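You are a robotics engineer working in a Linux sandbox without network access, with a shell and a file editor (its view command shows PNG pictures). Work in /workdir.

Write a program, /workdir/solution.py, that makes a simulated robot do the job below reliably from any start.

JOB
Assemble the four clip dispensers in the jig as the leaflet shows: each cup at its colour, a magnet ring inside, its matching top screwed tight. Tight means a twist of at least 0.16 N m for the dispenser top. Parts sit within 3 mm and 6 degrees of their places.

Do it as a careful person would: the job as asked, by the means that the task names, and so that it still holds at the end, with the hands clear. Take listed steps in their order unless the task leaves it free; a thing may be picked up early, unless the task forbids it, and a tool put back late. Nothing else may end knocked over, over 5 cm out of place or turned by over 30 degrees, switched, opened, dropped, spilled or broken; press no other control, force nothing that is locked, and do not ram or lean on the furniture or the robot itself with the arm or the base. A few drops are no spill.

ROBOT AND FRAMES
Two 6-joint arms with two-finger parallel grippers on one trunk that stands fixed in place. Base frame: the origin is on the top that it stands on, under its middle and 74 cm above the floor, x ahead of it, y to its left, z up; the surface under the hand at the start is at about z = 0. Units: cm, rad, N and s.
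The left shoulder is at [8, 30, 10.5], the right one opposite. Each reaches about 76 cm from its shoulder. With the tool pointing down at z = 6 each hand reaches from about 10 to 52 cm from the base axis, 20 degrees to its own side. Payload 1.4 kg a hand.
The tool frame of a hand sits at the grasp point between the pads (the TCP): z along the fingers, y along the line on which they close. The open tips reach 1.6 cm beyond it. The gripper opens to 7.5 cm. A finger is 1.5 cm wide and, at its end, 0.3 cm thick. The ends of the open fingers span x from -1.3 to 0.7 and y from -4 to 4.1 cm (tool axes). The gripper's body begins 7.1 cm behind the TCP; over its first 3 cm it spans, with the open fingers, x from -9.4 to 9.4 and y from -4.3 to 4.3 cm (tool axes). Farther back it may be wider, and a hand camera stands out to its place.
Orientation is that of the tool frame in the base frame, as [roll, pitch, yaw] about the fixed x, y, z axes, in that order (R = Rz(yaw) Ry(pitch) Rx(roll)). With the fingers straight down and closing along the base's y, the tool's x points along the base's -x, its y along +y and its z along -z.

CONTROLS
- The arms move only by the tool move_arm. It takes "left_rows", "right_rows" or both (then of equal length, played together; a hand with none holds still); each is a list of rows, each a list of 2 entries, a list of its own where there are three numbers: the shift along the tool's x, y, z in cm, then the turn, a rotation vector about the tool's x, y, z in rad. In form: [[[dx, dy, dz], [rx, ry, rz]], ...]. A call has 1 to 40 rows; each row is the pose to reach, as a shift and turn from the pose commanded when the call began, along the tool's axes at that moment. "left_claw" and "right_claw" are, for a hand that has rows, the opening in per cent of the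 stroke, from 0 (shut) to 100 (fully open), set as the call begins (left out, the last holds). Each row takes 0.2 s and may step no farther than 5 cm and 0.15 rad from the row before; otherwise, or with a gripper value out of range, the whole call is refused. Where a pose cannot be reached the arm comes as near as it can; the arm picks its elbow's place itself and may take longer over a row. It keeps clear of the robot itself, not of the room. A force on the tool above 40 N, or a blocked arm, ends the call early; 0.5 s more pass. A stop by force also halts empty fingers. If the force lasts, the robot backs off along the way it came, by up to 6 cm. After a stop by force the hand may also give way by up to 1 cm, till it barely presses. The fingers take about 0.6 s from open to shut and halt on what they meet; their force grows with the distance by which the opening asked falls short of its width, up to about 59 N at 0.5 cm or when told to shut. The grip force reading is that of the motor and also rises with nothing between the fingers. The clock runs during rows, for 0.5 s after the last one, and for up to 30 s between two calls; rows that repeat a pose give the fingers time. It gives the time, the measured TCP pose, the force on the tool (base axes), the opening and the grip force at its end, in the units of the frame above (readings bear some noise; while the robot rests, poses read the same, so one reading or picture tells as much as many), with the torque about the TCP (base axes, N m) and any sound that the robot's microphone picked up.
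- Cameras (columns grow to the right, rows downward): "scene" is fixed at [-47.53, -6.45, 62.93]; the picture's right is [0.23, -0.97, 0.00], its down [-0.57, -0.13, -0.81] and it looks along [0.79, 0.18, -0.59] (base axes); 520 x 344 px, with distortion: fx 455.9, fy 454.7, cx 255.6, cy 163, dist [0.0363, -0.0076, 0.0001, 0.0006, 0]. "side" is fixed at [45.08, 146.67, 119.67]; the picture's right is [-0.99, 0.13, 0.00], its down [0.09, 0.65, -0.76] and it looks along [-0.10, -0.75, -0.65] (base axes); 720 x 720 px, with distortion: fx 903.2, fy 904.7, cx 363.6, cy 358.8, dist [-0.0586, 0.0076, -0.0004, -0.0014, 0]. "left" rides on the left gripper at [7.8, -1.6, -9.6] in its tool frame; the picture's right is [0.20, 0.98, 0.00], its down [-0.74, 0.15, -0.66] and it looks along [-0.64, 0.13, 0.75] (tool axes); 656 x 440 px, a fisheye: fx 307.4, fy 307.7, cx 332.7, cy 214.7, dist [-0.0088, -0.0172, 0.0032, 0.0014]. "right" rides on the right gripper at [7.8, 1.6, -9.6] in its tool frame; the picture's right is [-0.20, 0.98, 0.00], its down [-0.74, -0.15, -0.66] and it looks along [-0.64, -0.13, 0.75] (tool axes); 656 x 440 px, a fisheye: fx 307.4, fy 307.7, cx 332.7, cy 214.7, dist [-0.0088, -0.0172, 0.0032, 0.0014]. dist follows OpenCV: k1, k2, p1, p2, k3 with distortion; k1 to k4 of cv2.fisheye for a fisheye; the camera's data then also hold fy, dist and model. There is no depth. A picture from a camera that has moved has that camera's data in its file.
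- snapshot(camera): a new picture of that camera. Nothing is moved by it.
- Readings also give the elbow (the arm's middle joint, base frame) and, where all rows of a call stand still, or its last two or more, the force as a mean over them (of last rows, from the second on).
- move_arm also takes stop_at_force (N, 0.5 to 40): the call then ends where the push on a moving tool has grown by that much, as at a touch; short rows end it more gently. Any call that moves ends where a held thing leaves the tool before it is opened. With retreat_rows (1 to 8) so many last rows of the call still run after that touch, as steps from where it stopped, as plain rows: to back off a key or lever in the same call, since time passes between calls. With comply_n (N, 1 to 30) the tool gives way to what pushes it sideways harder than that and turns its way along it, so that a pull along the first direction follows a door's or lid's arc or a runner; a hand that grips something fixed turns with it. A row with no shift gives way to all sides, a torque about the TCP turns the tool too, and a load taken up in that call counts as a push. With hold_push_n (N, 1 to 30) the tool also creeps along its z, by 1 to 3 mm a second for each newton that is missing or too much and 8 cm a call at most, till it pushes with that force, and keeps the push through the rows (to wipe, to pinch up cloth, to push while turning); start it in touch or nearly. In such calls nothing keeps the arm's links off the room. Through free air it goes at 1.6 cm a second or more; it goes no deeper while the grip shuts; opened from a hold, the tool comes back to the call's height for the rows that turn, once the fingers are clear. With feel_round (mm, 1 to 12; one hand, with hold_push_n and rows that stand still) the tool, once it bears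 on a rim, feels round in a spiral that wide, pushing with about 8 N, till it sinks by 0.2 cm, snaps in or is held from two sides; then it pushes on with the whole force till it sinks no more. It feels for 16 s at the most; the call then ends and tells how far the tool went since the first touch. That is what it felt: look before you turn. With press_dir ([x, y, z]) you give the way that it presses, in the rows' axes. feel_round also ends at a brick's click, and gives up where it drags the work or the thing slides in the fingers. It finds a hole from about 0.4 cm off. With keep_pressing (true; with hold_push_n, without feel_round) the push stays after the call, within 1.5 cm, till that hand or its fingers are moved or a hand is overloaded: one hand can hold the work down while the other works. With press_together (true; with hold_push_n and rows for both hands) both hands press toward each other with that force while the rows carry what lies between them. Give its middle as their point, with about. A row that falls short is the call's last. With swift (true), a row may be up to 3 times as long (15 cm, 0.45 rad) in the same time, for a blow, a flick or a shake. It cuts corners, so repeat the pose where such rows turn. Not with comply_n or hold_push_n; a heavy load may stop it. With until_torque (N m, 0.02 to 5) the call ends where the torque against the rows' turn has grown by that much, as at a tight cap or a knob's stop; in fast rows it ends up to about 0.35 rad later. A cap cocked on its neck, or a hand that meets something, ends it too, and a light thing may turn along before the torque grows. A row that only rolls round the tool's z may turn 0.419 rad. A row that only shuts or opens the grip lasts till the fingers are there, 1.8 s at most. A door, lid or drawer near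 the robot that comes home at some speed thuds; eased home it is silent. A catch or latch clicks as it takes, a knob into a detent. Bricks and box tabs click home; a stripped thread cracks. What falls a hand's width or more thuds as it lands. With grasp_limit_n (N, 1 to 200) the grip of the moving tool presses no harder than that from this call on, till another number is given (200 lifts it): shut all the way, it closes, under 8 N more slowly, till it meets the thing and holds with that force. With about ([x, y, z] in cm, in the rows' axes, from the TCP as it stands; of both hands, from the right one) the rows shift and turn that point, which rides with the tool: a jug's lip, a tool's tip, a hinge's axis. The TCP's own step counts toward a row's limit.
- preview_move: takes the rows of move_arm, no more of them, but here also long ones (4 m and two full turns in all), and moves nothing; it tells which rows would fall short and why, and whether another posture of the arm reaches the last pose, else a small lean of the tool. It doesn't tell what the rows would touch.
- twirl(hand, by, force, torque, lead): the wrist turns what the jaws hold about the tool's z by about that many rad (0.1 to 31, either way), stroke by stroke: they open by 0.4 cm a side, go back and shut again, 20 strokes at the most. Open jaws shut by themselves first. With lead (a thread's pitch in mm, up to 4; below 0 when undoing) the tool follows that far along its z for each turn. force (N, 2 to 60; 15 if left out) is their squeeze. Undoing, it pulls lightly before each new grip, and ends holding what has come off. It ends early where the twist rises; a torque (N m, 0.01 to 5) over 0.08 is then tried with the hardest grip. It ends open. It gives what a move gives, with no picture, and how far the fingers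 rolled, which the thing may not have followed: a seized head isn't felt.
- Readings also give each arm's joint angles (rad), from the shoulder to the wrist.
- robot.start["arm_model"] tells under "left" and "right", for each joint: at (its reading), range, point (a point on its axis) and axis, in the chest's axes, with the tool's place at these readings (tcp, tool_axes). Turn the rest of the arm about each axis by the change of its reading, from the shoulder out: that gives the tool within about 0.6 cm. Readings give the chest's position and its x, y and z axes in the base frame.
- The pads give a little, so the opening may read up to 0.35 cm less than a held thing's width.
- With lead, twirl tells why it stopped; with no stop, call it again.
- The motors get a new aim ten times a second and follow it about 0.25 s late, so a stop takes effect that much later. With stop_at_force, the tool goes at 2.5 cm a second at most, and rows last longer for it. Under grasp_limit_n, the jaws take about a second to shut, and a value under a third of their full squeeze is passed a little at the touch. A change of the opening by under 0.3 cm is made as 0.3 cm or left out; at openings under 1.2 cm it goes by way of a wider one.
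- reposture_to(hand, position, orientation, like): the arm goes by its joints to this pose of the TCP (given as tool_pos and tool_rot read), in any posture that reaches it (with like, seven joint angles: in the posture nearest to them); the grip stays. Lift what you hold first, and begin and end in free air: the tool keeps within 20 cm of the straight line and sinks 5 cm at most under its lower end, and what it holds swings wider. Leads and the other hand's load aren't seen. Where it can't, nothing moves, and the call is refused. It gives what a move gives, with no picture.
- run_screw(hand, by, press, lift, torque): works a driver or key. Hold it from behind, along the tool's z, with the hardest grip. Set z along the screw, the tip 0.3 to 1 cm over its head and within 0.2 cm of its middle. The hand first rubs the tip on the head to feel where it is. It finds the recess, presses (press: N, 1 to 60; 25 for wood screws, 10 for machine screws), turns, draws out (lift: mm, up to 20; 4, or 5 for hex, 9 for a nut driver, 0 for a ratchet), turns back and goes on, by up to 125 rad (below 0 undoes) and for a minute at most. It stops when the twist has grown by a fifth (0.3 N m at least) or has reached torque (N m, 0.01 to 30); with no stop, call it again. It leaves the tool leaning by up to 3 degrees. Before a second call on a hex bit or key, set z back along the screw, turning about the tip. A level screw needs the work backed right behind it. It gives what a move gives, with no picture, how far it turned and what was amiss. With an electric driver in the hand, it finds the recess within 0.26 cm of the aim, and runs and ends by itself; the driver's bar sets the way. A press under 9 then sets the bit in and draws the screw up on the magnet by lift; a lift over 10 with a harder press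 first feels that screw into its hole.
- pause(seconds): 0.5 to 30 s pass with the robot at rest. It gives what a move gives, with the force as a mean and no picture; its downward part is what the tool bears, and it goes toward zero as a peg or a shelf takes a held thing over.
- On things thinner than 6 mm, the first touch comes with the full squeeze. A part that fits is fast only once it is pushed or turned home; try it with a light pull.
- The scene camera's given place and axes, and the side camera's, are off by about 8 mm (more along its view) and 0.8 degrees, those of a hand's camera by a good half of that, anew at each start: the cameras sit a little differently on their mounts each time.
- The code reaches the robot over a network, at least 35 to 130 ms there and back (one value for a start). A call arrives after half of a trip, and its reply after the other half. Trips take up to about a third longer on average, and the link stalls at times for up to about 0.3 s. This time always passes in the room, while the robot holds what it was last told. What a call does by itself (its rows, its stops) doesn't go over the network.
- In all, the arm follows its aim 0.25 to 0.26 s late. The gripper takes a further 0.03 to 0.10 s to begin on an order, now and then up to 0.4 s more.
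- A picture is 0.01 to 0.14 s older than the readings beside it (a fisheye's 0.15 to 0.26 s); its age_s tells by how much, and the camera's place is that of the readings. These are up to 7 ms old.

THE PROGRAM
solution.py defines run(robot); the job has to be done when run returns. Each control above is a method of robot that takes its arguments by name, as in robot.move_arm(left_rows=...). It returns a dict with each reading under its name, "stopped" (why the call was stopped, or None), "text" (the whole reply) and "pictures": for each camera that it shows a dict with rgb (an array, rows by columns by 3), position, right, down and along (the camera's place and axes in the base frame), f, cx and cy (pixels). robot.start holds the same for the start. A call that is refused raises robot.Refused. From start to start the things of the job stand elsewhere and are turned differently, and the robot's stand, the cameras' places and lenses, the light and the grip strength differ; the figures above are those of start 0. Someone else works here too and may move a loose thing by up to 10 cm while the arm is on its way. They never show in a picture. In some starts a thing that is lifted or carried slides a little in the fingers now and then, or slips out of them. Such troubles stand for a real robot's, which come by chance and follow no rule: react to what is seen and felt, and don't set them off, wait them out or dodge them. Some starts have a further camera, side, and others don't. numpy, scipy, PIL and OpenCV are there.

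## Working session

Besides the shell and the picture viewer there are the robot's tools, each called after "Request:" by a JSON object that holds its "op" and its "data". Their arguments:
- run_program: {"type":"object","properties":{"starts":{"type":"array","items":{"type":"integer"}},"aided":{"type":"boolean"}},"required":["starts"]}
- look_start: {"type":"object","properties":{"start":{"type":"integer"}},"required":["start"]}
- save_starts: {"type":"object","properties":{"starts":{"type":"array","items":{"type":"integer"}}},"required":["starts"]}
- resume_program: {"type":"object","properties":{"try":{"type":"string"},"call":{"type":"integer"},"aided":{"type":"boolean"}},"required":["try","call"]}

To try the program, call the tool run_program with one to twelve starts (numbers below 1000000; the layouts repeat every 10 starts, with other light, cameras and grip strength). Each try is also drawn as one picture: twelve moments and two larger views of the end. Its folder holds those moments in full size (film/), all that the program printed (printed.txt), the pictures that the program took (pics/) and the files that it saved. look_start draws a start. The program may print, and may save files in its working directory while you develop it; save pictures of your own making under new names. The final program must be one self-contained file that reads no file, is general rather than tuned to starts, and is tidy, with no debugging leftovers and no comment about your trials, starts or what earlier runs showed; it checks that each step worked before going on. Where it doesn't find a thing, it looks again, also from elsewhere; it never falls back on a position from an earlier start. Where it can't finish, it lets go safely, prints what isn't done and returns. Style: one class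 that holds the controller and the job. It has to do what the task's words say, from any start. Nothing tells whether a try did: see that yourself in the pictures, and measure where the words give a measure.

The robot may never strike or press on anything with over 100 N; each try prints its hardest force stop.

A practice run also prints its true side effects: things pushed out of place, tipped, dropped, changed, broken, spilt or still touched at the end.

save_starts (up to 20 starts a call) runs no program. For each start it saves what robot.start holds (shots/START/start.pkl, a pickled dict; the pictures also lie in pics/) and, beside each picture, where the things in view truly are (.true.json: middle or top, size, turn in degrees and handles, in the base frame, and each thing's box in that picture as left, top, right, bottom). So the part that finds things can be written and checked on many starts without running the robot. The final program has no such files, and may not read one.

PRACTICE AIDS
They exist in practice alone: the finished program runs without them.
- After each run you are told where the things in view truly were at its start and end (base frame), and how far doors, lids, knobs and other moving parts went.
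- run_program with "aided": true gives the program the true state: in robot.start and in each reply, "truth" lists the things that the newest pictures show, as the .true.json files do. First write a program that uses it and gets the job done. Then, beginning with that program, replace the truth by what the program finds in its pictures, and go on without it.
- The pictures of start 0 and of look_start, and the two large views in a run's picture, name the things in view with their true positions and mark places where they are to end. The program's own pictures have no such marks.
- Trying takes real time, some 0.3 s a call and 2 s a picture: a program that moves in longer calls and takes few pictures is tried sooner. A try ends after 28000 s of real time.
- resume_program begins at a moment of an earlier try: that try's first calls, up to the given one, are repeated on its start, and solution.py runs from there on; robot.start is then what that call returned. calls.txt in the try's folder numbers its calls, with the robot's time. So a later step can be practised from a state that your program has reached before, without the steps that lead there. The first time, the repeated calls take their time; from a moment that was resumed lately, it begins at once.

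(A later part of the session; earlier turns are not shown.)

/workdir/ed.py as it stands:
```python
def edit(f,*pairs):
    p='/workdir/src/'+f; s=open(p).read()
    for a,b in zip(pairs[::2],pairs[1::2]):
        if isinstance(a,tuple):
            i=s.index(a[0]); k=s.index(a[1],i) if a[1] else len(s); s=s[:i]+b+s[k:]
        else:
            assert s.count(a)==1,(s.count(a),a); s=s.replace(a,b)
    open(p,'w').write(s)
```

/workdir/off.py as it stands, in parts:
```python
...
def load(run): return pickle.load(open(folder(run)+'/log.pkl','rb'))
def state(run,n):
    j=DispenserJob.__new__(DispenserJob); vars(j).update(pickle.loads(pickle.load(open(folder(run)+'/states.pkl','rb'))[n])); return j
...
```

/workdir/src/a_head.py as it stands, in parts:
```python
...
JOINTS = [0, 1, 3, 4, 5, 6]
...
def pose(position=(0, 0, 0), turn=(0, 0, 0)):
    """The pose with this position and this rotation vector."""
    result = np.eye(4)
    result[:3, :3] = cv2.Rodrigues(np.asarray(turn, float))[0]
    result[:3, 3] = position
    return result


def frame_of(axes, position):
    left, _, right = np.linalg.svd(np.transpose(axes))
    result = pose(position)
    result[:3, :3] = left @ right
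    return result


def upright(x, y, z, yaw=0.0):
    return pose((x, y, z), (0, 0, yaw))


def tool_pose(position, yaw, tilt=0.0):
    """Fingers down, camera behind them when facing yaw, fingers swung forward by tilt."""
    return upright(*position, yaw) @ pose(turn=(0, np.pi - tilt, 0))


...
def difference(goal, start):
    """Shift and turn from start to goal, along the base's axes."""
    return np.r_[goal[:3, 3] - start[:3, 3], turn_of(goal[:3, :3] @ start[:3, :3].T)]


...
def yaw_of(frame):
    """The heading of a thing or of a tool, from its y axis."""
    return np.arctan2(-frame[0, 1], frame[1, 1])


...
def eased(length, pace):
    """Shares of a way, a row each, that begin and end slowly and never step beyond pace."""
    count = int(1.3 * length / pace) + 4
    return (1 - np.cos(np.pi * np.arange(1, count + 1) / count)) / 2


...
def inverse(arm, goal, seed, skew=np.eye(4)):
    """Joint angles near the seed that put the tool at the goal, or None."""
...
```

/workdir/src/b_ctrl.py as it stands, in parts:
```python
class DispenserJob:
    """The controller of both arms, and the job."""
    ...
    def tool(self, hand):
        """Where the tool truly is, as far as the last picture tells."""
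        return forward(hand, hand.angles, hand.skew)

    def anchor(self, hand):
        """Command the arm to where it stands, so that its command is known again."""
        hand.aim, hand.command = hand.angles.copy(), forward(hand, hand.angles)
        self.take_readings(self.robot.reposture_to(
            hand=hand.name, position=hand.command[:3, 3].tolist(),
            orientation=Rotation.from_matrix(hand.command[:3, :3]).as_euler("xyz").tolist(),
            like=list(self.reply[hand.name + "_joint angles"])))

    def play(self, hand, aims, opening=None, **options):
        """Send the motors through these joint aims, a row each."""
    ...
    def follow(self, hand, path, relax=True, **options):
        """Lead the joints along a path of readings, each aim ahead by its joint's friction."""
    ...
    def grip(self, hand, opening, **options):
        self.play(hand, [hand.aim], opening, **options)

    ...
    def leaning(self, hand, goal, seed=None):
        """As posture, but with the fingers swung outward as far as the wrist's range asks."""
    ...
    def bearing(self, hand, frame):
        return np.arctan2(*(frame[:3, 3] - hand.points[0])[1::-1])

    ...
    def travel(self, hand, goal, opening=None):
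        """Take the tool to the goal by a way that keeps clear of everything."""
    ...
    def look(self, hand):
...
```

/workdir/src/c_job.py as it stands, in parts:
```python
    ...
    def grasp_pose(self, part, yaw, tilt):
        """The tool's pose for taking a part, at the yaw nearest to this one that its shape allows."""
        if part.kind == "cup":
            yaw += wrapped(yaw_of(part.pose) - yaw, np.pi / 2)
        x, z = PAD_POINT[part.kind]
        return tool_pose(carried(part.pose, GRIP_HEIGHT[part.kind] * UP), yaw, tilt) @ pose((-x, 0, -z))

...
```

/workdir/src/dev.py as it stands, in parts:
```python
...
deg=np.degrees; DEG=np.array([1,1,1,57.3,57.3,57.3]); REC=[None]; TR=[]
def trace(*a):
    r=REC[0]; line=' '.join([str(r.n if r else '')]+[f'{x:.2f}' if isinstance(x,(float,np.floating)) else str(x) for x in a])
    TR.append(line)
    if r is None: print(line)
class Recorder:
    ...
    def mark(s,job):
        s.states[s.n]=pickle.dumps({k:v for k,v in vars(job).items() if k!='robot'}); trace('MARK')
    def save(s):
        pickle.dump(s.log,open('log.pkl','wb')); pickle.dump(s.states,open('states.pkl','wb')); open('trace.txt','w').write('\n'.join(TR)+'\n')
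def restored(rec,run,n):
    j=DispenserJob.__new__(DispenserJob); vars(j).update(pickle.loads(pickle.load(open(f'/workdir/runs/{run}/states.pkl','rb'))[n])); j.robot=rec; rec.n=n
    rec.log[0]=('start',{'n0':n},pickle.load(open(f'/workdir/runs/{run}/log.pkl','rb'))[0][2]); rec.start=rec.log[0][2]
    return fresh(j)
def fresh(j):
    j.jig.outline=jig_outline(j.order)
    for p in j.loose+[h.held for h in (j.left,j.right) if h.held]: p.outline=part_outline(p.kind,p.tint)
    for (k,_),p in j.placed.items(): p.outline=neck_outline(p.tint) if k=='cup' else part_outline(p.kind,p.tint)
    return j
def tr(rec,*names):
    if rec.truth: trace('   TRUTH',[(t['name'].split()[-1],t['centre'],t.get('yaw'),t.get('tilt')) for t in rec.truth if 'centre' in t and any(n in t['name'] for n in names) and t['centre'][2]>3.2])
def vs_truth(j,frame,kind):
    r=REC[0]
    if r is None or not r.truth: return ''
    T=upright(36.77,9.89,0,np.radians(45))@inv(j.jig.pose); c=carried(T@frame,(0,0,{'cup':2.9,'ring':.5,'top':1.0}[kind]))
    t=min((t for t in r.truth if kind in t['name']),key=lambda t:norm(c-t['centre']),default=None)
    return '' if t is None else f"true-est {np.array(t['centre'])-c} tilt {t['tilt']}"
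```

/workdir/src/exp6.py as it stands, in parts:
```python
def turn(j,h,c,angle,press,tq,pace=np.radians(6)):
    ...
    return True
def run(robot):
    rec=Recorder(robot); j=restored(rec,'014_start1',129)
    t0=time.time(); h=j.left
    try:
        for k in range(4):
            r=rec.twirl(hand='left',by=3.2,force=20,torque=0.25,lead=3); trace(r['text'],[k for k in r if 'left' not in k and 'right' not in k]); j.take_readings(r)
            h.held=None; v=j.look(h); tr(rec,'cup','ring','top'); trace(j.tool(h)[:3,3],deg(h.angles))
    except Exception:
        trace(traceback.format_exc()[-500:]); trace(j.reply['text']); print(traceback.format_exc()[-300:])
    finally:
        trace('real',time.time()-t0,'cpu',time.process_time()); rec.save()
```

Request:
{"op": "resume_program", "data": {"try": "014_start1", "call": 129, "aided": true}}

```text
start 1: the program ran to its end; ended at 320 s after 8 calls; force stops 0; side effects: none; picture: runs/015_start1/film.png
truly, at the start (base frame, cm): dispenser cup middle [45.2, 40.4, 2.9], turned -113.0 degrees; magnet ring middle [25.8, 29.9, 0.5], turned -57.0 degrees; dispenser cup middle [54.6, 15.8, 2.9], turned -147.0 degrees; magnet ring middle [31.5, 21.4, 0.5], turned -76.0 degrees; dispenser cup middle [64.3, 37.3, 2.9], turned -154.0 degrees; magnet ring middle [28.5, 16.1, 0.5], turned -60.0 degrees; dispenser cup middle [51.7, 28.4, 2.9], turned -124.0 degrees; magnet ring middle [19.4, 3.0, 0.5], turned -23.0 degrees; dispenser top middle [25.3, -17.3, 1.0], turned -12.0 degrees; dispenser top middle [12.4, 0.4, 1.0], turned -32.0 degrees; dispenser top middle [18.8, -5.9, 1.0], turned -69.0 degrees; dispenser top middle [8.1, -9.8, 1.0], turned -39.0 degrees; postal box lid flap middle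 [55.8, 58.6, 0.2], turned to 0.0 degrees (shut 90.0, open 0.0); leaflet middle [58.0, -4.2, 13.3], turned -139.0 degrees; postal box left lid wing middle [69.4, 56.9, 0.2], turned to 0.0 degrees (shut 90.0, open 0.0); postal box lid middle [61.9, 64.7, 0.2], turned to 0.0 degrees (shut 90.0, open 0.0)
truly, at the end (base frame, cm): dispenser cup middle [46.3, 19.4, 3.8], turned -135.0 degrees; magnet ring middle [25.8, 29.9, 0.5], turned -57.0 degrees; dispenser cup middle [39.9, 13.1, 3.8], turned -135.0 degrees; magnet ring middle [39.8, 13.1, 6.8], turned -109.0 degrees; dispenser cup middle [64.3, 37.3, 2.9], turned -154.0 degrees; magnet ring middle [28.5, 16.1, 0.5], turned -60.0 degrees; dispenser cup middle [51.7, 28.4, 2.9], turned -124.0 degrees; magnet ring middle [19.4, 3.0, 0.5], turned -23.0 degrees; dispenser top middle [25.3, -17.3, 1.0], turned -12.0 degrees; dispenser top middle [39.9, 13.1, 6.7], turned -72.0 degrees; dispenser top middle [18.8, -5.9, 1.0], turned -69.0 degrees; dispenser top middle [8.1, -9.8, 1.0], turned -39.0 degrees; leaflet middle [58.0, -4.2, 13.3], turned -139.0 degrees
truly, parts that move: postal box lid flap turns from 90 (shut) to 0 (open) degrees: 0 at the start, 0 to 0 on the way, 0 at the end; postal box left lid wing turns from 90 (shut) to 0 (open) degrees: 0 at the start, 0 to 0 on the way, 0 at the end; postal box lid turns from 90 (shut) to 0 (open) degrees: 0 at the start, 0 to 0 on the way, 0 at the end
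```

```bash
cd /workdir; grep -v "  look\|  load\|^right\|chest\|elbow" runs/015_start1/trace.txt | cut -c1-450; tail -9 runs/015_start1/calls.txt
```

```text
130 t: 246.7
left_tool_pos: [40.21, 14.05, 8.59]
left_tool_rot: [-3.119, -0.012, -2.269]
left_wrist_force: [-2.1, 1.0, -0.3]
left_mean force: [-2.45, 0.63, -1.36]
left_ft_torque: [-0.02, -0.01, 0.03]
left_gripper_width: 7.5
left_gripper_force: 0.0
left_joint angles: [0.319, 0.452, 0.0, 1.426, 1.246, 1.552, 1.192]
fingers rolled: 3.194
131    TRUTH [('cup', [46.3, 19.4, 3.8], -135.0, 0), ('cup', [40.0, 13.1, 3.8], -135.0, 0), ('ring', [40.0, 13.1, 6.8], -109.0, 0), ('top', [40.0, 13.1, 6.9], 98.0, 0)]
131 [40.7  14.3   8.86] [18.28 25.9  81.7  71.39 88.92 68.3 ]
132 t: 266.4
left_tool_pos: [39.81, 14.01, 9.11]
left_tool_rot: [3.14, 0.031, 2.079]
left_wrist_force: [-0.2, -0.1, -0.4]
left_mean force: [-0.34, 0.03, 0.06]
left_ft_torque: [0.0, -0.01, -0.03]
left_gripper_width: 6.78
left_gripper_force: 0.0
left_joint angles: [0.497, 0.522, 0.0, 1.293, 1.299, 1.555, -0.564]
fingers rolled: 2.967
strokes: 3
133    TRUTH [('cup', [46.3, 19.4, 3.8], -135.0, 0), ('cup', [39.9, 13.1, 3.8], -136.0, 0), ('ring', [39.9, 13.2, 6.8], -109.0, 0), ('top', [39.9, 13.1, 6.7], -70.0, 0)]
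133 [40.02 14.27  8.98] [ 28.48  29.91  74.08  74.43  89.09 -32.31]
134 t: 304.8
left_tool_pos: [40.25, 13.7, 8.75]
left_tool_rot: [3.096, 0.031, 1.495]
left_wrist_force: [-0.9, 0.9, -0.4]
left_mean force: [-0.61, 0.61, -0.1]
left_ft_torque: [-0.01, 0.01, -0.01]
left_gripper_width: 7.5
left_gripper_force: 0.0
left_joint angles: [0.545, 0.44, 0.0, 1.429, 1.216, 1.564, -1.1]
fingers rolled: 0.436
strokes: 3
135    TRUTH [('cup', [46.3, 19.4, 3.8], -135.0, 0), ('cup', [39.9, 13.1, 3.8], -136.0, 0), ('ring', [39.9, 13.2, 6.8], -109.0, 0), ('top', [39.9, 13.1, 6.7], -72.0, 0)]
135 [40.4  13.94  8.62] [ 31.23  25.21  81.88  69.67  89.61 -63.03]
136 t: 319.9
left_tool_pos: [40.27, 13.88, 8.8]
left_tool_rot: [3.086, 0.017, 1.363]
left_wrist_force: [-1.8, 1.6, -0.4]
left_mean force: [-0.7, 0.72, -0.19]
left_ft_torque: [-0.02, -0.02, -0.05]
left_gripper_width: 6.93
left_gripper_force: 0.2
left_joint angles: [0.55, 0.412, 0.0, 1.473, 1.199, 1.573, -1.229]
fingers rolled: 0.035
strokes: 2
137    TRUTH [('cup', [46.3, 19.4, 3.8], -135.0, 0), ('cup', [39.9, 13.1, 3.8], -135.0, 0), ('ring', [39.8, 13.1, 6.8], -109.0, 0), ('top', [39.9, 13.1, 6.7], -72.0, 0)]
137 [40.43 14.22  8.66] [ 31.51  23.61  84.4   68.7   90.13 -70.42]
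137 real 187.95 cpu 1.03
129 211.4 s snapshot
130 246.7 s twirl
131 246.8 s snapshot
132 266.4 s twirl
133 266.5 s snapshot
134 304.8 s twirl
135 304.9 s snapshot
136 319.9 s twirl
137 320.0 s snapshot
```

```bash
cd /workdir
python3 - <<'E'
from off import *
for n,kw,r in load('015')[1:]:
    if n=='twirl': print({k:v for k,v in r.items() if not k.startswith(('left','right','chest','text'))}); print(repr(r['text'][-400:]), repr(r['text'][:60]))
E
```

```text
{'stopped': None, 't': 246.7, 'fingers rolled': 3.194, 'strokes': 3, 'truth': [{'name': 'dispenser cup', 'centre': [46.3, 19.4, 3.8], 'size': [4.6, 4.6, 5.8], 'yaw': -135.0, 'tilt': 0, 'foot_top_z': [0.9, 6.7]}, {'name': 'magnet ring', 'centre': [25.8, 29.9, 0.5], 'size': [3.2, 3.2, 1.0], 'yaw': -57.0, 'tilt': 0, 'foot_top_z': [0.0, 1.0]}, {'name': 'dispenser cup', 'centre': [40.0, 13.1, 3.8], 'size': [4.6, 4.6, 5.8], 'yaw': -135.0, 'tilt': 0, 'foot_top_z': [0.9, 6.7]}, {'name': 'magnet ring', 'centre': [40.0, 13.1, 6.8], 'size': [3.2, 3.2, 1.0], 'yaw': -109.0, 'tilt': 0, 'foot_top_z': [6.3, 7.3]}, {'name': 'dispenser cup', 'centre': [64.3, 37.3, 2.9], 'size': [4.6, 4.6, 5.8], 'yaw': -154.0, 'tilt': 0, 'foot_top_z': [0.0, 5.8]}, {'name': 'magnet ring', 'centre': [28.5, 16.1, 0.5], 'size': [3.2, 3.2, 1.0], 'yaw': -60.0, 'tilt': 0, 'foot_top_z': [0.0, 1.0]}, {'name': 'dispenser cup', 'centre': [51.7, 28.4, 2.9], 'size': [4.6, 4.6, 5.8], 'yaw': -124.0, 'tilt': 0, 'foot_top_z': [0.0, 5.8]}, {'name': 'magnet ring', 'centre': [19.4, 3.0, 0.5], 'size': [3.2, 3.2, 1.0], 'yaw': -23.0, 'tilt': 0, 'foot_top_z': [0.0, 1.0]}, {'name': 'dispenser top', 'centre': [25.3, -17.3, 1.0], 'size': [4.7, 4.7, 2.0], 'yaw': -12.0, 'tilt': 0, 'foot_top_z': [0.0, 2.0]}, {'name': 'dispenser top', 'centre': [40.0, 13.1, 6.9], 'size': [4.7, 4.7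, 2.0], 'yaw': 98.0, 'tilt': 0, 'foot_top_z': [5.9, 7.9]}, {'name': 'dispenser top', 'centre': [18.8, -5.9, 1.0], 'size': [4.7, 4.7, 2.0], 'yaw': -69.0, 'tilt': 0, 'foot_top_z': [0.0, 2.0]}, {'name': 'dispenser top', 'centre': [8.1, -9.8, 1.0], 'size': [4.7, 4.7, 2.0], 'yaw': -39.0, 'tilt': 0, 'foot_top_z': [0.0, 2.0]}, {'name': 'leaflet', 'centre': [58.0, -4.2, 13.3], 'size': [42.0, 19.3, 26.5], 'yaw': -139.0, 'tilt': 0, 'foot_top_z': [0.0, 26.5]}], 'pictures': {}, 'real': 60.72885870933533}
'3.14]\nright_wrist_force: [0.8, -0.3, 0.4]\nright_mean force: [-0.05, 0.16, -0.01]\nright_ft_torque: [0.04, 0.02, -0.03]\nright_gripper_width: 7.5\nright_gripper_force: 0.1\nright_joint angles: [0.012, 0.068, 0.0, 1.747, 1.332, 1.557, 0.014]\nright_elbow: [9.8, -30.01, 36.8]\nchest position: [0.0, 0.01, 10.49]\nchest axes: [[1.0, 0.0, 0.0], [0.0, 1.0, 0.0], [0.0, 0.0, 1.0]]\nfingers rolled: 3.194\nstrokes: 3' 't: 246.7\nleft_tool_pos: [40.21, 14.05, 8.59]\nleft_tool_rot: '
{'stopped': 'the twist at the wrist rose to the torque asked for', 't': 266.4, 'fingers rolled': 2.967, 'strokes': 3, 'truth': [{'name': 'dispenser cup', 'centre': [46.3, 19.4, 3.8], 'size': [4.6, 4.6, 5.8], 'yaw': -135.0, 'tilt': 0, 'foot_top_z': [0.9, 6.7]}, {'name': 'magnet ring', 'centre': [25.8, 29.9, 0.5], 'size': [3.2, 3.2, 1.0], 'yaw': -57.0, 'tilt': 0, 'foot_top_z': [0.0, 1.0]}, {'name': 'dispenser cup', 'centre': [39.9, 13.1, 3.8], 'size': [4.6, 4.6, 5.8], 'yaw': -136.0, 'tilt': 0, 'foot_top_z': [0.9, 6.7]}, {'name': 'magnet ring', 'centre': [39.9, 13.2, 6.8], 'size': [3.2, 3.2, 1.0], 'yaw': -109.0, 'tilt': 0, 'foot_top_z': [6.3, 7.3]}, {'name': 'dispenser cup', 'centre': [64.3, 37.3, 2.9], 'size': [4.6, 4.6, 5.8], 'yaw': -154.0, 'tilt': 0, 'foot_top_z': [0.0, 5.8]}, {'name': 'magnet ring', 'centre': [28.5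, 16.1, 0.5], 'size': [3.2, 3.2, 1.0], 'yaw': -60.0, 'tilt': 0, 'foot_top_z': [0.0, 1.0]}, {'name': 'dispenser cup', 'centre': [51.7, 28.4, 2.9], 'size': [4.6, 4.6, 5.8], 'yaw': -124.0, 'tilt': 0, 'foot_top_z': [0.0, 5.8]}, {'name': 'magnet ring', 'centre': [19.4, 3.0, 0.5], 'size': [3.2, 3.2, 1.0], 'yaw': -23.0, 'tilt': 0, 'foot_top_z': [0.0, 1.0]}, {'name': 'dispenser top', 'centre': [25.3, -17.3, 1.0], 'size': [4.7, 4.7, 2.0], 'yaw': -12.0, 'tilt': 0, 'foot_top_z': [0.0, 2.0]}, {'name': 'dispenser top', 'centre': [39.9, 13.1, 6.7], 'size': [4.7, 4.7, 2.0], 'yaw': -70.0, 'tilt': 0, 'foot_top_z': [5.7, 7.7]}, {'name': 'dispenser top', 'centre': [18.8, -5.9, 1.0], 'size': [4.7, 4.7, 2.0], 'yaw': -69.0, 'tilt': 0, 'foot_top_z': [0.0, 2.0]}, {'name': 'dispenser top', 'centre': [8.1, -9.8, 1.0], 'size': [4.7, 4.7, 2.0], 'yaw': -39.0, 'tilt': 0, 'foot_top_z': [0.0, 2.0]}, {'name': 'leaflet', 'centre': [58.0, -4.2, 13.3], 'size': [42.0, 19.3, 26.5], 'yaw': -139.0, 'tilt': 0, 'foot_top_z': [0.0, 26.5]}], 'pictures': {}, 'real': 40.54926586151123}
'0.09, -0.04, -0.14]\nright_ft_torque: [0.01, 0.03, -0.01]\nright_gripper_width: 7.5\nright_gripper_force: 0.2\nright_joint angles: [0.012, 0.068, 0.0, 1.747, 1.332, 1.557, 0.014]\nright_elbow: [9.8, -30.01, 36.8]\nchest position: [0.0, 0.01, 10.49]\nchest axes: [[1.0, 0.0, 0.0], [0.0, 1.0, 0.0], [0.0, 0.0, 1.0]]\nfingers rolled: 2.967\nstrokes: 3\nstopped: the twist at the wrist rose to the torque asked for' 't: 266.4\nleft_tool_pos: [39.81, 14.01, 9.11]\nleft_tool_rot: '
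{'stopped': 'the twist at the wrist rose to the torque asked for', 't': 304.8, 'fingers rolled': 0.436, 'strokes': 3, 'truth': [{'name': 'dispenser cup', 'centre': [46.3, 19.4, 3.8], 'size': [4.6, 4.6, 5.8], 'yaw': -135.0, 'tilt': 0, 'foot_top_z': [0.9, 6.7]}, {'name': 'magnet ring', 'centre': [25.8, 29.9, 0.5], 'size': [3.2, 3.2, 1.0], 'yaw': -57.0, 'tilt': 0, 'foot_top_z': [0.0, 1.0]}, {'name': 'dispenser cup', 'centre': [39.9, 13.1, 3.8], 'size': [4.6, 4.6, 5.8], 'yaw': -136.0, 'tilt': 0, 'foot_top_z': [0.9, 6.7]}, {'name': 'magnet ring', 'centre': [39.9, 13.2, 6.8], 'size': [3.2, 3.2, 1.0], 'yaw': -109.0, 'tilt': 0, 'foot_top_z': [6.3, 7.3]}, {'name': 'dispenser cup', 'centre': [64.3, 37.3, 2.9], 'size': [4.6, 4.6, 5.8], 'yaw': -154.0, 'tilt': 0, 'foot_top_z': [0.0, 5.8]}, {'name': 'magnet ring', 'centre': [28.5, 16.1, 0.5], 'size': [3.2, 3.2, 1.0], 'yaw': -60.0, 'tilt': 0, 'foot_top_z': [0.0, 1.0]}, {'name': 'dispenser cup', 'centre': [51.7, 28.4, 2.9], 'size': [4.6, 4.6, 5.8], 'yaw': -124.0, 'tilt': 0, 'foot_top_z': [0.0, 5.8]}, {'name': 'magnet ring', 'centre': [19.4, 3.0, 0.5], 'size': [3.2, 3.2, 1.0], 'yaw': -23.0, 'tilt': 0, 'foot_top_z': [0.0, 1.0]}, {'name': 'dispenser top', 'centre': [25.3, -17.3, 1.0], 'size': [4.7, 4.7, 2.0], 'yaw': -12.0, 'tilt': 0, 'foot_top_z': [0.0, 2.0]}, {'name': 'dispenser top', 'centre': [39.9, 13.1, 6.7], 'size': [4.7, 4.7, 2.0], 'yaw': -72.0, 'tilt': 0, 'foot_top_z': [5.7, 7.7]}, {'name': 'dispenser top', 'centre': [18.8, -5.9, 1.0], 'size': [4.7, 4.7, 2.0], 'yaw': -69.0, 'tilt': 0, 'foot_top_z': [0.0, 2.0]}, {'name': 'dispenser top', 'centre': [8.1, -9.8, 1.0], 'size': [4.7, 4.7, 2.0], 'yaw': -39.0, 'tilt': 0, 'foot_top_z': [0.0, 2.0]}, {'name': 'leaflet', 'centre': [58.0, -4.2, 13.3], 'size': [42.0, 19.3, 26.5], 'yaw': -139.0,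 'tilt': 0, 'foot_top_z': [0.0, 26.5]}], 'pictures': {}, 'real': 56.3114652633667}
'0.23, -0.16, 0.07]\nright_ft_torque: [0.01, -0.04, -0.03]\nright_gripper_width: 7.5\nright_gripper_force: 0.0\nright_joint angles: [0.012, 0.068, 0.0, 1.747, 1.332, 1.557, 0.014]\nright_elbow: [9.8, -30.01, 36.8]\nchest position: [0.0, 0.01, 10.49]\nchest axes: [[1.0, 0.0, 0.0], [0.0, 1.0, 0.0], [0.0, 0.0, 1.0]]\nfingers rolled: 0.436\nstrokes: 3\nstopped: the twist at the wrist rose to the torque asked for' 't: 304.8\nleft_tool_pos: [40.25, 13.7, 8.75]\nleft_tool_rot: ['
{'stopped': 'the twist at the wrist rose to the torque asked for', 't': 319.9, 'fingers rolled': 0.035, 'strokes': 2, 'truth': [{'name': 'dispenser cup', 'centre': [46.3, 19.4, 3.8], 'size': [4.6, 4.6, 5.8], 'yaw': -135.0, 'tilt': 0, 'foot_top_z': [0.9, 6.7]}, {'name': 'magnet ring', 'centre': [25.8, 29.9, 0.5], 'size': [3.2, 3.2, 1.0], 'yaw': -57.0, 'tilt': 0, 'foot_top_z': [0.0, 1.0]}, {'name': 'dispenser cup', 'centre': [39.9, 13.1, 3.8], 'size': [4.6, 4.6, 5.8], 'yaw': -135.0, 'tilt': 0, 'foot_top_z': [0.9, 6.7]}, {'name': 'magnet ring', 'centre': [39.8, 13.1, 6.8], 'size': [3.2, 3.2, 1.0], 'yaw': -109.0, 'tilt': 0, 'foot_top_z': [6.3, 7.3]}, {'name': 'dispenser cup', 'centre': [64.3, 37.3, 2.9], 'size': [4.6, 4.6, 5.8], 'yaw': -154.0, 'tilt': 0, 'foot_top_z': [0.0, 5.8]}, {'name': 'magnet ring', 'centre': [28.5, 16.1, 0.5], 'size': [3.2, 3.2, 1.0], 'yaw': -60.0, 'tilt': 0, 'foot_top_z': [0.0, 1.0]}, {'name': 'dispenser cup', 'centre': [51.7, 28.4, 2.9], 'size': [4.6, 4.6, 5.8], 'yaw': -124.0, 'tilt': 0, 'foot_top_z': [0.0, 5.8]}, {'name': 'magnet ring', 'centre': [19.4, 3.0, 0.5], 'size': [3.2, 3.2, 1.0], 'yaw': -23.0, 'tilt': 0, 'foot_top_z': [0.0, 1.0]}, {'name': 'dispenser top', 'centre': [25.3, -17.3, 1.0], 'size':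 [4.7, 4.7, 2.0], 'yaw': -12.0, 'tilt': 0, 'foot_top_z': [0.0, 2.0]}, {'name': 'dispenser top', 'centre': [39.9, 13.1, 6.7], 'size': [4.7, 4.7, 2.0], 'yaw': -72.0, 'tilt': 0, 'foot_top_z': [5.7, 7.7]}, {'name': 'dispenser top', 'centre': [18.8, -5.9, 1.0], 'size': [4.7, 4.7, 2.0], 'yaw': -69.0, 'tilt': 0, 'foot_top_z': [0.0, 2.0]}, {'name': 'dispenser top', 'centre': [8.1, -9.8, 1.0], 'size': [4.7, 4.7, 2.0], 'yaw': -39.0, 'tilt': 0, 'foot_top_z': [0.0, 2.0]}, {'name': 'leaflet', 'centre': [58.0, -4.2, 13.3], 'size': [42.0, 19.3, 26.5], 'yaw': -139.0, 'tilt': 0, 'foot_top_z': [0.0, 26.5]}], 'pictures': {}, 'real': 23.676904678344727}
'[0.23, -0.12, -0.16]\nright_ft_torque: [0.0, 0.03, -0.02]\nright_gripper_width: 7.5\nright_gripper_force: 0.0\nright_joint angles: [0.012, 0.068, 0.0, 1.747, 1.332, 1.557, 0.014]\nright_elbow: [9.8, -30.01, 36.8]\nchest position: [0.0, 0.01, 10.49]\nchest axes: [[1.0, 0.0, 0.0], [0.0, 1.0, 0.0], [0.0, 0.0, 1.0]]\nfingers rolled: 0.035\nstrokes: 2\nstopped: the twist at the wrist rose to the torque asked for' 't: 319.9\nleft_tool_pos: [40.27, 13.88, 8.8]\nleft_tool_rot: ['
```

```bash
cd /workdir; python3 - <<'E'
from ed import edit
edit('exp6.py',("def run(robot):","    except Exception"),'''def regrip(j,h,c,to):
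    j.grip(h,6.4); top=h.held; top.pose,h.held=j.tool(h)@top.pose,None
    top.doubt=np.array([.2,.2,.2,1e-4,1e-4,1e-4]); top.pose=upright(*top.pose[:3,3]); j.placed['top',1]=top
    yaw=j.bearing(h,top.pose)+to; y0=yaw_of(j.tool(h)); span=(yaw-y0)%(2*np.pi); a=h.angles; path=[]
    for s in eased(span,np.radians(7.5)):
        a=j.leaning(h,j.grasp_pose(top,y0+s*span,0),a); path.append(a)
    j.follow(h,path); j.look(h); trace('regrip',top.seen,top.stat,difference(j.grasp_pose(top,yaw,0),j.tool(h))*DEG,vs_truth(j,top.pose,'top'))
    j.grip(h,0,grasp_limit_n=40); trace('closed',h.width,j.reply['left_ft_torque'])
    del j.placed['top',1]; top.pose=inv(j.tool(h))@upright(*top.pose[:3,3],yaw_of(j.tool(h))); top.pose[1,3]=0; h.held=top
def run(robot):
    rec=Recorder(robot); j=restored(rec,'014_start1',129)
    t0=time.time(); h=j.left; c=j.placed['cup',1].pose[:3,3]
    try:
        regrip(j,h,c,np.radians(108)); turn(j,h,c,np.radians(216),1.2,0.2); j.look(h); tr(rec,'top','cup')
        regrip(j,h,c,np.radians(108)); rec.mark(j); turn(j,h,c,np.radians(118),1.2,0.2); j.look(h); tr(rec,'top','cup')
        for k in range(16):
            j.play(h,[h.aim-np.radians([0,0,0,0,0,2.])]); r=j.reply
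            trace('q6',deg(h.angles[5]),'lag',deg(h.aim-h.angles),'T',r['left_ft_torque'],'F',r['left_wrist_force'],r.get('sound'))
            if k%4==3: j.look(h); tr(rec,'top','cup')
''')
E
./mk exp6
```

```text
(no output)
```

Request:
{"op": "resume_program", "data": {"try": "014_start1", "call": 129, "aided": true}}

```text
start 1: the program ran to its end; ended at 273 s after 35 calls; force stops 0; side effects: disp top blue is still touched; picture: runs/016_start1/film.png
truly, at the start (base frame, cm): dispenser cup middle [45.2, 40.4, 2.9], turned -113.0 degrees; magnet ring middle [25.8, 29.9, 0.5], turned -57.0 degrees; dispenser cup middle [54.6, 15.8, 2.9], turned -147.0 degrees; magnet ring middle [31.5, 21.4, 0.5], turned -76.0 degrees; dispenser cup middle [64.3, 37.3, 2.9], turned -154.0 degrees; magnet ring middle [28.5, 16.1, 0.5], turned -60.0 degrees; dispenser cup middle [51.7, 28.4, 2.9], turned -124.0 degrees; magnet ring middle [19.4, 3.0, 0.5], turned -23.0 degrees; dispenser top middle [25.3, -17.3, 1.0], turned -12.0 degrees; dispenser top middle [12.4, 0.4, 1.0], turned -32.0 degrees; dispenser top middle [18.8, -5.9, 1.0], turned -69.0 degrees; dispenser top middle [8.1, -9.8, 1.0], turned -39.0 degrees; postal box lid flap middle [55.8, 58.6, 0.2], turned to 0.0 degrees (shut 90.0, open 0.0); leaflet middle [58.0, -4.2, 13.3], turned -139.0 degrees; postal box left lid wing middle [69.4, 56.9, 0.2], turned to 0.0 degrees (shut 90.0, open 0.0); postal box lid middle [61.9, 64.7, 0.2], turned to 0.0 degrees (shut 90.0, open 0.0)
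truly, at the end (base frame, cm): dispenser cup middle [46.3, 19.4, 3.8], turned -135.0 degrees; magnet ring middle [25.8, 29.9, 0.5], turned -57.0 degrees; dispenser cup middle [40.0, 13.2, 3.9], turned -137.0 degrees; magnet ring middle [40.1, 13.3, 6.9], turned -108.0 degrees; dispenser cup middle [64.3, 37.3, 2.9], turned -154.0 degrees; magnet ring middle [28.5, 16.1, 0.5], turned -60.0 degrees; dispenser cup middle [51.7, 28.4, 2.9], turned -124.0 degrees; magnet ring middle [19.4, 3.0, 0.5], turned -23.0 degrees; dispenser top middle [25.3, -17.3, 1.0], turned -12.0 degrees; dispenser top middle [40.1, 13.3, 6.8], turned -75.0 degrees; dispenser top middle [18.8, -5.9, 1.0], turned -69.0 degrees; dispenser top middle [8.1, -9.8, 1.0], turned -39.0 degrees; leaflet middle [58.0, -4.2, 13.3], turned -139.0 degrees
truly, parts that move: postal box lid flap turns from 90 (shut) to 0 (open) degrees: 0 at the start, 0 to 0 on the way, 0 at the end; postal box left lid wing turns from 90 (shut) to 0 (open) degrees: 0 at the start, 0 to 0 on the way, 0 at the end; postal box lid turns from 90 (shut) to 0 (open) degrees: 0 at the start, 0 to 0 on the way, 0 at the end
```

```bash
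cd /workdir; grep -v "  look\|  load\|^right\|chest\|elbow" runs/016_start1/trace.txt | cut -c1-250
```

```text
133 regrip True 58/0.94 [ 0.16 -0.11  0.03  0.12  0.06  0.37] true-est [-0.02  0.17  0.01] tilt 0
134 closed 4.47 [0.02, -0.01, 0.01]
136 step -102.62 lag [-0.31  0.19  1.21 -0.79  0.28 -0.73] F [2.4, -2.0, 4.5] T [-0.03, 0.22, 0.04] w 4.47 None
137      held [-0.06  0.03  1.99] true-est [-0.02 -0.03  0.01] tilt 2
137    TRUTH [('cup', [46.3, 19.4, 3.8], -135.0, 0), ('cup', [39.9, 13.1, 3.9], -136.0, 2), ('top', [39.8, 13.1, 6.9], 61.0, 2)]
141 regrip True 57/0.92 [ 0.08 -0.62  0.01  1.06  0.17 -0.25] true-est [0.07 0.06 0.19] tilt 0
142 closed 4.50 [0.02, 0.01, 0.01]
142 MARK
143 step -9.00 lag [ 0.32  0.08  1.15 -0.51  0.85 -1.21] F [2.0, -1.5, 4.7] T [0.08, 0.08, 0.03] w 4.50 None
144      held [0.37 0.05 2.06] true-est [ 0.09 -0.06  0.01] tilt 1
144    TRUTH [('cup', [46.3, 19.4, 3.8], -135.0, 0), ('cup', [39.9, 13.1, 3.8], -136.0, 1), ('top', [39.9, 13.1, 6.8], -55.0, 1)]
145 q6 -10.60 lag [ 0.09  0.25  0.87 -0.22  0.85 -1.61] T [-0.02, 0.1, 0.06] F [0.5, -1.5, 4.3] None
146 q6 -12.78 lag [ 0.09  0.25  0.75 -0.34  0.91 -1.43] T [-0.01, 0.03, 0.04] F [0.8, -1.4, 3.4] None
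147 q6 -14.38 lag [ 0.03  0.25  0.75 -0.34  0.91 -1.83] T [0.04, 0.03, 0.06] F [-0.3, -1.8, 1.3] None
148 q6 -16.27 lag [-0.08  0.25  0.75 -0.45  0.91 -1.93] T [-0.02, 0.01, 0.06] F [0.5, -2.0, 2.4] None
149      held [0.37 0.04 2.06] true-est [ 0.05 -0.04  0.02] tilt 1
149    TRUTH [('cup', [46.3, 19.4, 3.8], -135.0, 0), ('cup', [39.9, 13.2, 3.8], -135.0, 1), ('top', [39.9, 13.2, 6.8], -63.0, 1)]
150 q6 -17.99 lag [-0.2   0.37  0.7  -0.34  1.02 -2.22] T [0.04, 0.04, 0.14] F [1.6, -2.7, 5.3] None
151 q6 -19.60 lag [-0.31  0.37  0.75 -0.45  1.31 -2.61] T [0.1, -0.02, 0.2] F [0.2, -4.3, 4.9] None
152 q6 -21.20 lag [-0.37  0.37  0.7  -0.45  1.54 -3.01] T [0.07, -0.01, 0.24] F [1.4, -3.6, 4.5] None
153 q6 -22.57 lag [-0.37  0.37  0.7  -0.45  1.71 -3.63] T [0.09, -0.01, 0.24] F [0.8, -3.8, 5.7] None
154      held [0.4  0.04 2.08] true-est [ 0.06 -0.04  0.04] tilt 1
154    TRUTH [('cup', [46.3, 19.4, 3.8], -135.0, 0), ('cup', [40.0, 13.2, 3.9], -136.0, 1), ('top', [40.0, 13.2, 6.8], -68.0, 1)]
155 q6 -24.41 lag [-0.37  0.37  0.7  -0.51  2.   -3.8 ] T [0.05, -0.01, 0.38] F [0.2, -3.6, 5.4] None
156 q6 -25.78 lag [-0.48  0.37  0.7  -0.51  2.22 -4.42] T [0.04, -0.02, 0.36] F [0.6, -4.9, 5.6] None
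157 q6 -27.22 lag [-0.48  0.37  0.7  -0.74  2.4  -4.99] T [0.08, -0.08, 0.5] F [-1.0, -4.0, 5.9] None
158 q6 -28.71 lag [-0.48  0.37  0.75 -0.8   2.63 -5.5 ] T [0.06, -0.07, 0.56] F [-1.8, -4.0, 5.4] None
159      held [0.37 0.03 2.06] true-est [ 0.05 -0.06  0.01] tilt 2
159    TRUTH [('cup', [46.3, 19.4, 3.8], -135.0, 0), ('cup', [40.0, 13.2, 3.9], -137.0, 2), ('top', [40.1, 13.2, 6.8], -73.0, 2)]
160 q6 -30.19 lag [-0.48  0.48  0.7  -0.8   2.91 -6.01] T [0.03, 0.0, 0.63] F [-1.4, -4.6, 5.5] None
161 q6 -31.80 lag [-0.48  0.48  0.7  -0.91  3.2  -6.41] T [0.06, -0.05, 0.71] F [-0.3, -5.1, 5.8] None
162 q6 -33.17 lag [-0.6   0.37  0.7  -1.02  3.43 -7.03] T [0.03, 0.0, 0.8] F [-1.5, -4.6, 5.4] None
163 q6 -34.78 lag [-0.6   0.37  0.75 -1.14  3.6  -7.43] T [0.1, -0.03, 0.85] F [-1.6, -5.9, 6.6] None
164      held [0.44 0.02 2.07] true-est [-0.02  0.01  0.04] tilt 3
164    TRUTH [('cup', [46.3, 19.4, 3.8], -135.0, 0), ('cup', [40.0, 13.2, 3.9], -137.0, 3), ('top', [40.1, 13.3, 6.8], -75.0, 3)]
164 real 103.00 cpu 1.60
```

```bash
cd /workdir
cat t19.py; python3 - <<'E'
from off import *
log=load('013'); n0=32
print([k for k in log[5][2]]); 
for n,kw,r in load('016')[1:]:
    if 'sound' in r['text'] or 'crack' in r['text']: print(r['text'][-200:])
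j=fresh(state('013',79)); h=j.left; cmd=h.command.copy(); aim=h.aim; prev=h.angles; pc=None
for i in range(80,96):
    n,kw,r=log[i-n0]
    if n=='move_arm':
        row=kw['left_rows'][-1]; cmd=cmd@pose(*row); aim=inverse(h,cmd,aim); q=np.array(r['left_joint angles'])[JOINTS]
        print(i,len(kw['left_rows']),'lag',deg(aim-q),'moved',deg(q-prev)); prev=q
    else:
        p=r['pictures']['left']; c=frame_of([p[k] for k in ('right','down','along')],p['position'])
        if pc is not None: print('       cam',difference(c,pc)*DEG)
        pc=c
E
```

```text
from off import *
run=sys.argv[1]; log=load(run); j=DispenserJob(Fake(log[0][2])); h=j.left; cmd=None; last=log[0][2]
for n,(name,kw,r) in enumerate(log):
    if name=='reposture_to' and kw['hand']=='left':
        cmd=pose(kw['position']); cmd[:3,:3]=Rotation.from_euler('xyz',kw['orientation']).as_matrix()
    if name=='move_arm' and 'left_rows' in kw:
        q0=np.array(last['left_joint angles'])[JOINTS]; q=np.array(r['left_joint angles'])[JOINTS]
        A=[inverse(h,cmd@pose(*row),q) for row in kw['left_rows']]; cmd=cmd@pose(*kw['left_rows'][-1])
        if len(A)>2: print(n,len(A),round(r['t']-last['t'],1),deg(q).round(),'moved',deg(q-q0).round(1),'lead',deg(A[-2]-q).round(1),'miss',deg(A[-1]-q).round(1))
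    if 'left_joint angles' in r: last=r
['stopped', 'text', 'taken', 'truth', 'pictures', 'real']
80 26 lag [-0.05  0.6  -0.52  0.58 -0.03 -0.03] moved [  9.17  22.12 -50.19  27.62  -0.29 -17.76]
82 9 lag [-0.1   0.26 -0.57  0.32 -0.08  0.1 ] moved [ 0.   -0.63  5.9  -5.1  -0.11  0.17]
       cam [-0.12  0.01 -2.12 -0.05  0.18  0.2 ]
84 4 lag [ 0.01  0.32 -0.69 -0.05  0.75  0.59] moved [-0.11 -0.06  0.11 -0.8   0.11  0.23]
       cam [ 0.15 -0.1  -0.17 -0.26 -0.78  0.28]
86 4 lag [-0.1   0.26 -0.57  0.73  0.69  0.59] moved [ 0.11  0.06 -0.11  0.29  0.23  0.  ]
       cam [-0.02  0.    0.08  0.3   0.15 -0.12]
88 4 lag [ 0.01  0.32 -0.69  1.08  0.69  0.59] moved [-0.11 -0.06  0.11  0.    0.    0.  ]
       cam [ 0.    0.04  0.01  0.01 -0.    0.07]
90 4 lag [ 0.01  0.26 -0.57  0.65  0.69  0.59] moved [ 0.    0.06 -0.11  0.8   0.    0.  ]
       cam [-0.17  0.1   0.15  0.32  0.67  0.02]
92 4 lag [-0.1   0.26 -0.57 -0.2   0.69  0.59] moved [ 0.11  0.    0.   -0.8   0.    0.  ]
       cam [ 0.17 -0.12 -0.16 -0.36 -0.68 -0.03]
94 10 lag [ 0.    0.7   0.   -0.11  0.11  0.  ] moved [ 0.    1.03  0.    0.11 -0.11  0.  ]
       cam [ 0.11 -0.07 -0.5   0.43  0.97 -0.09]
```

```bash
cd /workdir; cat > src/exp7.py <<'E'
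def run(robot):
    rec=Recorder(robot); j=DispenserJob(rec); h=j.left; t0=time.time()
    try:
        j.anchor(h); j.travel(h,tool_pose((38,24,12),-0.6,0.1))
        base=h.aim.copy()
        def q():
            r=j.reply; T=pose(r['left_tool_pos']); T[:3,:3]=Rotation.from_euler('xyz',r['left_tool_rot']).as_matrix()
            return deg(inverse(h,T,h.angles)-base)[3:5]
        e=np.radians([0,0,0,1,1,0])
        for name,prof in (('jump',(-2.4,-2.4,0)),('ramp',(-2.4,-2.4,-1.4,-0.7,-0.25,0)),('dither',(2,2,-1.5,-1.5,1.1,-0.9,0.6,0))):
            out=[]
            for k in range(8):
                j.play(h,[base+e*(0.6+0.12*k+p) for p in prof]); out.append(0.6+0.12*k-q())
            trace(name,np.array(out).T)
        out=[]
        for k in range(8,20):
            j.play(h,[base+e*(0.6+0.12*k)]); out.append(0.6+0.12*k-q())
        trace('creep',np.array(out).T)
    except Exception:
        trace(traceback.format_exc()[-500:]); print(traceback.format_exc()[-300:])
    finally:
        trace('real',time.time()-t0); rec.save()
E
./mk exp7
```

```text
(no output)
```

Request:
{"op": "run_program", "data": {"starts": [1,2]}}

```text
start 1: the program ran to its end; ended at 55 s after 38 calls; force stops 0; side effects: none; picture: runs/017_start1/film.png
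truly, at the start (base frame, cm): dispenser cup middle [45.2, 40.4, 2.9], turned -113.0 degrees; magnet ring middle [25.8, 29.9, 0.5], turned -57.0 degrees; dispenser cup middle [54.6, 15.8, 2.9], turned -147.0 degrees; magnet ring middle [31.5, 21.4, 0.5], turned -76.0 degrees; dispenser cup middle [64.3, 37.3, 2.9], turned -154.0 degrees; magnet ring middle [28.5, 16.1, 0.5], turned -60.0 degrees; dispenser cup middle [51.7, 28.4, 2.9], turned -124.0 degrees; magnet ring middle [19.4, 3.0, 0.5], turned -23.0 degrees; dispenser top middle [25.3, -17.3, 1.0], turned -12.0 degrees; dispenser top middle [12.4, 0.4, 1.0], turned -32.0 degrees; dispenser top middle [18.8, -5.9, 1.0], turned -69.0 degrees; dispenser top middle [8.1, -9.8, 1.0], turned -39.0 degrees; postal box lid flap middle [55.8, 58.6, 0.2], turned to 0.0 degrees (shut 90.0, open 0.0); leaflet middle [58.0, -4.2, 13.3], turned -139.0 degrees; postal box left lid wing middle [69.4, 56.9, 0.2], turned to 0.0 degrees (shut 90.0, open 0.0); postal box lid middle [61.9, 64.7, 0.2], turned to 0.0 degrees (shut 90.0, open 0.0)
truly, at the end (base frame, cm): dispenser cup middle [45.2, 40.4, 2.9], turned -113.0 degrees; magnet ring middle [25.8, 29.9, 0.5], turned -57.0 degrees; dispenser cup middle [54.6, 15.8, 2.9], turned -147.0 degrees; magnet ring middle [31.5, 21.4, 0.5], turned -76.0 degrees; dispenser cup middle [64.3, 37.3, 2.9], turned -154.0 degrees; magnet ring middle [28.5, 16.1, 0.5], turned -60.0 degrees; dispenser cup middle [51.7, 28.4, 2.9], turned -124.0 degrees; magnet ring middle [19.4, 3.0, 0.5], turned -23.0 degrees; dispenser top middle [25.3, -17.3, 1.0], turned -12.0 degrees; dispenser top middle [12.4, 0.4, 1.0], turned -32.0 degrees; dispenser top middle [18.8, -5.9, 1.0], turned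 -69.0 degrees; dispenser top middle [8.1, -9.8, 1.0], turned -39.0 degrees; leaflet middle [58.0, -4.2, 13.3], turned -139.0 degrees; postal box lid flap middle [55.8, 58.6, 0.2], turned to 0.0 degrees (shut 90.0, open 0.0)
truly, parts that move: postal box lid flap turns from 90 (shut) to 0 (open) degrees: 0 at the start, 0 to 0 on the way, 0 at the end; postal box left lid wing turns from 90 (shut) to 0 (open) degrees: 0 at the start, 0 to 0 on the way, 0 at the end; postal box lid turns from 90 (shut) to 0 (open) degrees: 0 at the start, 0 to 0 on the way, 0 at the end

start 2: the program ran to its end; ended at 54 s after 38 calls; force stops 0; side effects: none; picture: runs/017_start2/film.png
truly, at the start (base frame, cm): dispenser cup middle [54.5, 43.5, 2.9], turned -119.0 degrees; magnet ring middle [41.6, 29.3, 0.5], turned -16.0 degrees; dispenser cup middle [54.3, 27.9, 2.9], turned -153.0 degrees; magnet ring middle [33.7, 20.4, 0.5], turned -46.0 degrees; dispenser cup middle [64.4, 27.0, 2.9], turned -149.0 degrees; magnet ring middle [26.2, 16.5, 0.5], turned -32.0 degrees; dispenser cup middle [34.4, 32.7, 2.9], turned -138.0 degrees; magnet ring middle [18.9, 6.9, 0.5], turned -69.0 degrees; dispenser top middle [24.9, -21.7, 1.0], turned -33.0 degrees; dispenser top middle [9.9, 8.8, 1.0], turned -72.0 degrees; dispenser top middle [18.3, -14.1, 1.0], turned -64.0 degrees; dispenser top middle [14.6, -2.7, 1.0], turned -42.0 degrees; leaflet middle [52.7, -0.2, 13.3], turned -128.0 degrees; postal box lid flap middle [55.8, 58.6, 0.2], turned to 0.0 degrees (shut 90.0, open 0.0); postal box lid middle [61.9, 64.7, 0.2], turned to 0.0 degrees (shut 90.0, open 0.0)
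truly, at the end (base frame, cm): dispenser cup middle [54.5, 43.5, 2.9], turned -119.0 degrees; magnet ring middle [41.6, 29.3, 0.5], turned -16.0 degrees; dispenser cup middle [54.3, 27.9, 2.9], turned -153.0 degrees; magnet ring middle [33.7, 20.4, 0.5], turned -46.0 degrees; dispenser cup middle [64.4, 27.0, 2.9], turned -149.0 degrees; magnet ring middle [26.2, 16.5, 0.5], turned -32.0 degrees; dispenser cup middle [34.4, 32.7, 2.9], turned -138.0 degrees; magnet ring middle [18.9, 6.9, 0.5], turned -69.0 degrees; dispenser top middle [24.9, -21.7, 1.0], turned -33.0 degrees; dispenser top middle [9.9, 8.8, 1.0], turned -72.0 degrees; dispenser top middle [18.3, -14.1, 1.0], turned -64.0 degrees; dispenser top middle [14.6, -2.7, 1.0], turned -42.0 degrees; leaflet middle [52.7, -0.2, 13.3], turned -128.0 degrees; postal box lid flap middle [55.8, 58.6, 0.2], turned to 0.0 degrees (shut 90.0, open 0.0)
truly, parts that move: postal box lid flap turns from 90 (shut) to 0 (open) degrees: 0 at the start, 0 to 0 on the way, 0 at the end; postal box lid turns from 90 (shut) to 0 (open) degrees: 0 at the start, 0 to 0 on the way, 0 at the end
```

```bash
cd /workdir; cat runs/017*/trace.txt
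```

```text
1 travel left [38. 24. 12.] 9 short -9.38 zmax 12.05
10 jump [[0.93 0.68 0.73 0.85 1.09 0.92 1.1  0.82]
 [0.75 1.02 0.99 0.92 0.82 1.06 0.8  0.84]]
18 ramp [[0.83 1.06 0.87 0.54 0.55 0.6  0.89 0.65]
 [0.66 0.56 0.69 0.5  0.9  0.59 0.64 0.7 ]]
26 dither [[ 0.24 -0.01  0.13  0.39  0.14  0.21 -0.18  0.2 ]
 [ 0.1   0.05  0.17  0.1   0.01 -0.07  0.09 -0.01]]
38 creep [[0.34 0.47 0.59 0.71 0.85 0.92 1.05 0.71 0.68 0.74 0.86 0.98]
 [0.11 0.23 0.22 0.34 0.46 0.56 0.68 0.77 0.51 0.48 0.6  0.72]]
38 real 41.57
1 travel left [38. 24. 12.] 9 short -9.29 zmax 12.00
10 jump [[0.88 0.84 0.72 0.81 0.97 0.63 0.89 0.95]
 [0.84 0.7  1.04 0.95 0.83 0.91 0.83 0.73]]
18 ramp [[0.79 0.67 0.92 0.73 1.01 0.65 0.6  0.73]
 [0.72 0.61 0.66 0.66 0.83 0.65 0.81 0.62]]
26 dither [[ 0.21  0.35  0.15  0.22  0.22  0.27  0.25  0.45]
 [ 0.03  0.16  0.03 -0.01  0.07  0.17  0.04  0.06]]
38 creep [[0.57 0.72 0.84 0.97 0.94 0.69 0.68 0.8  0.77 0.7  0.82 0.94]
 [0.18 0.3  0.42 0.54 0.62 0.46 0.54 0.66 0.57 0.55 0.67 0.79]]
38 real 40.40
```

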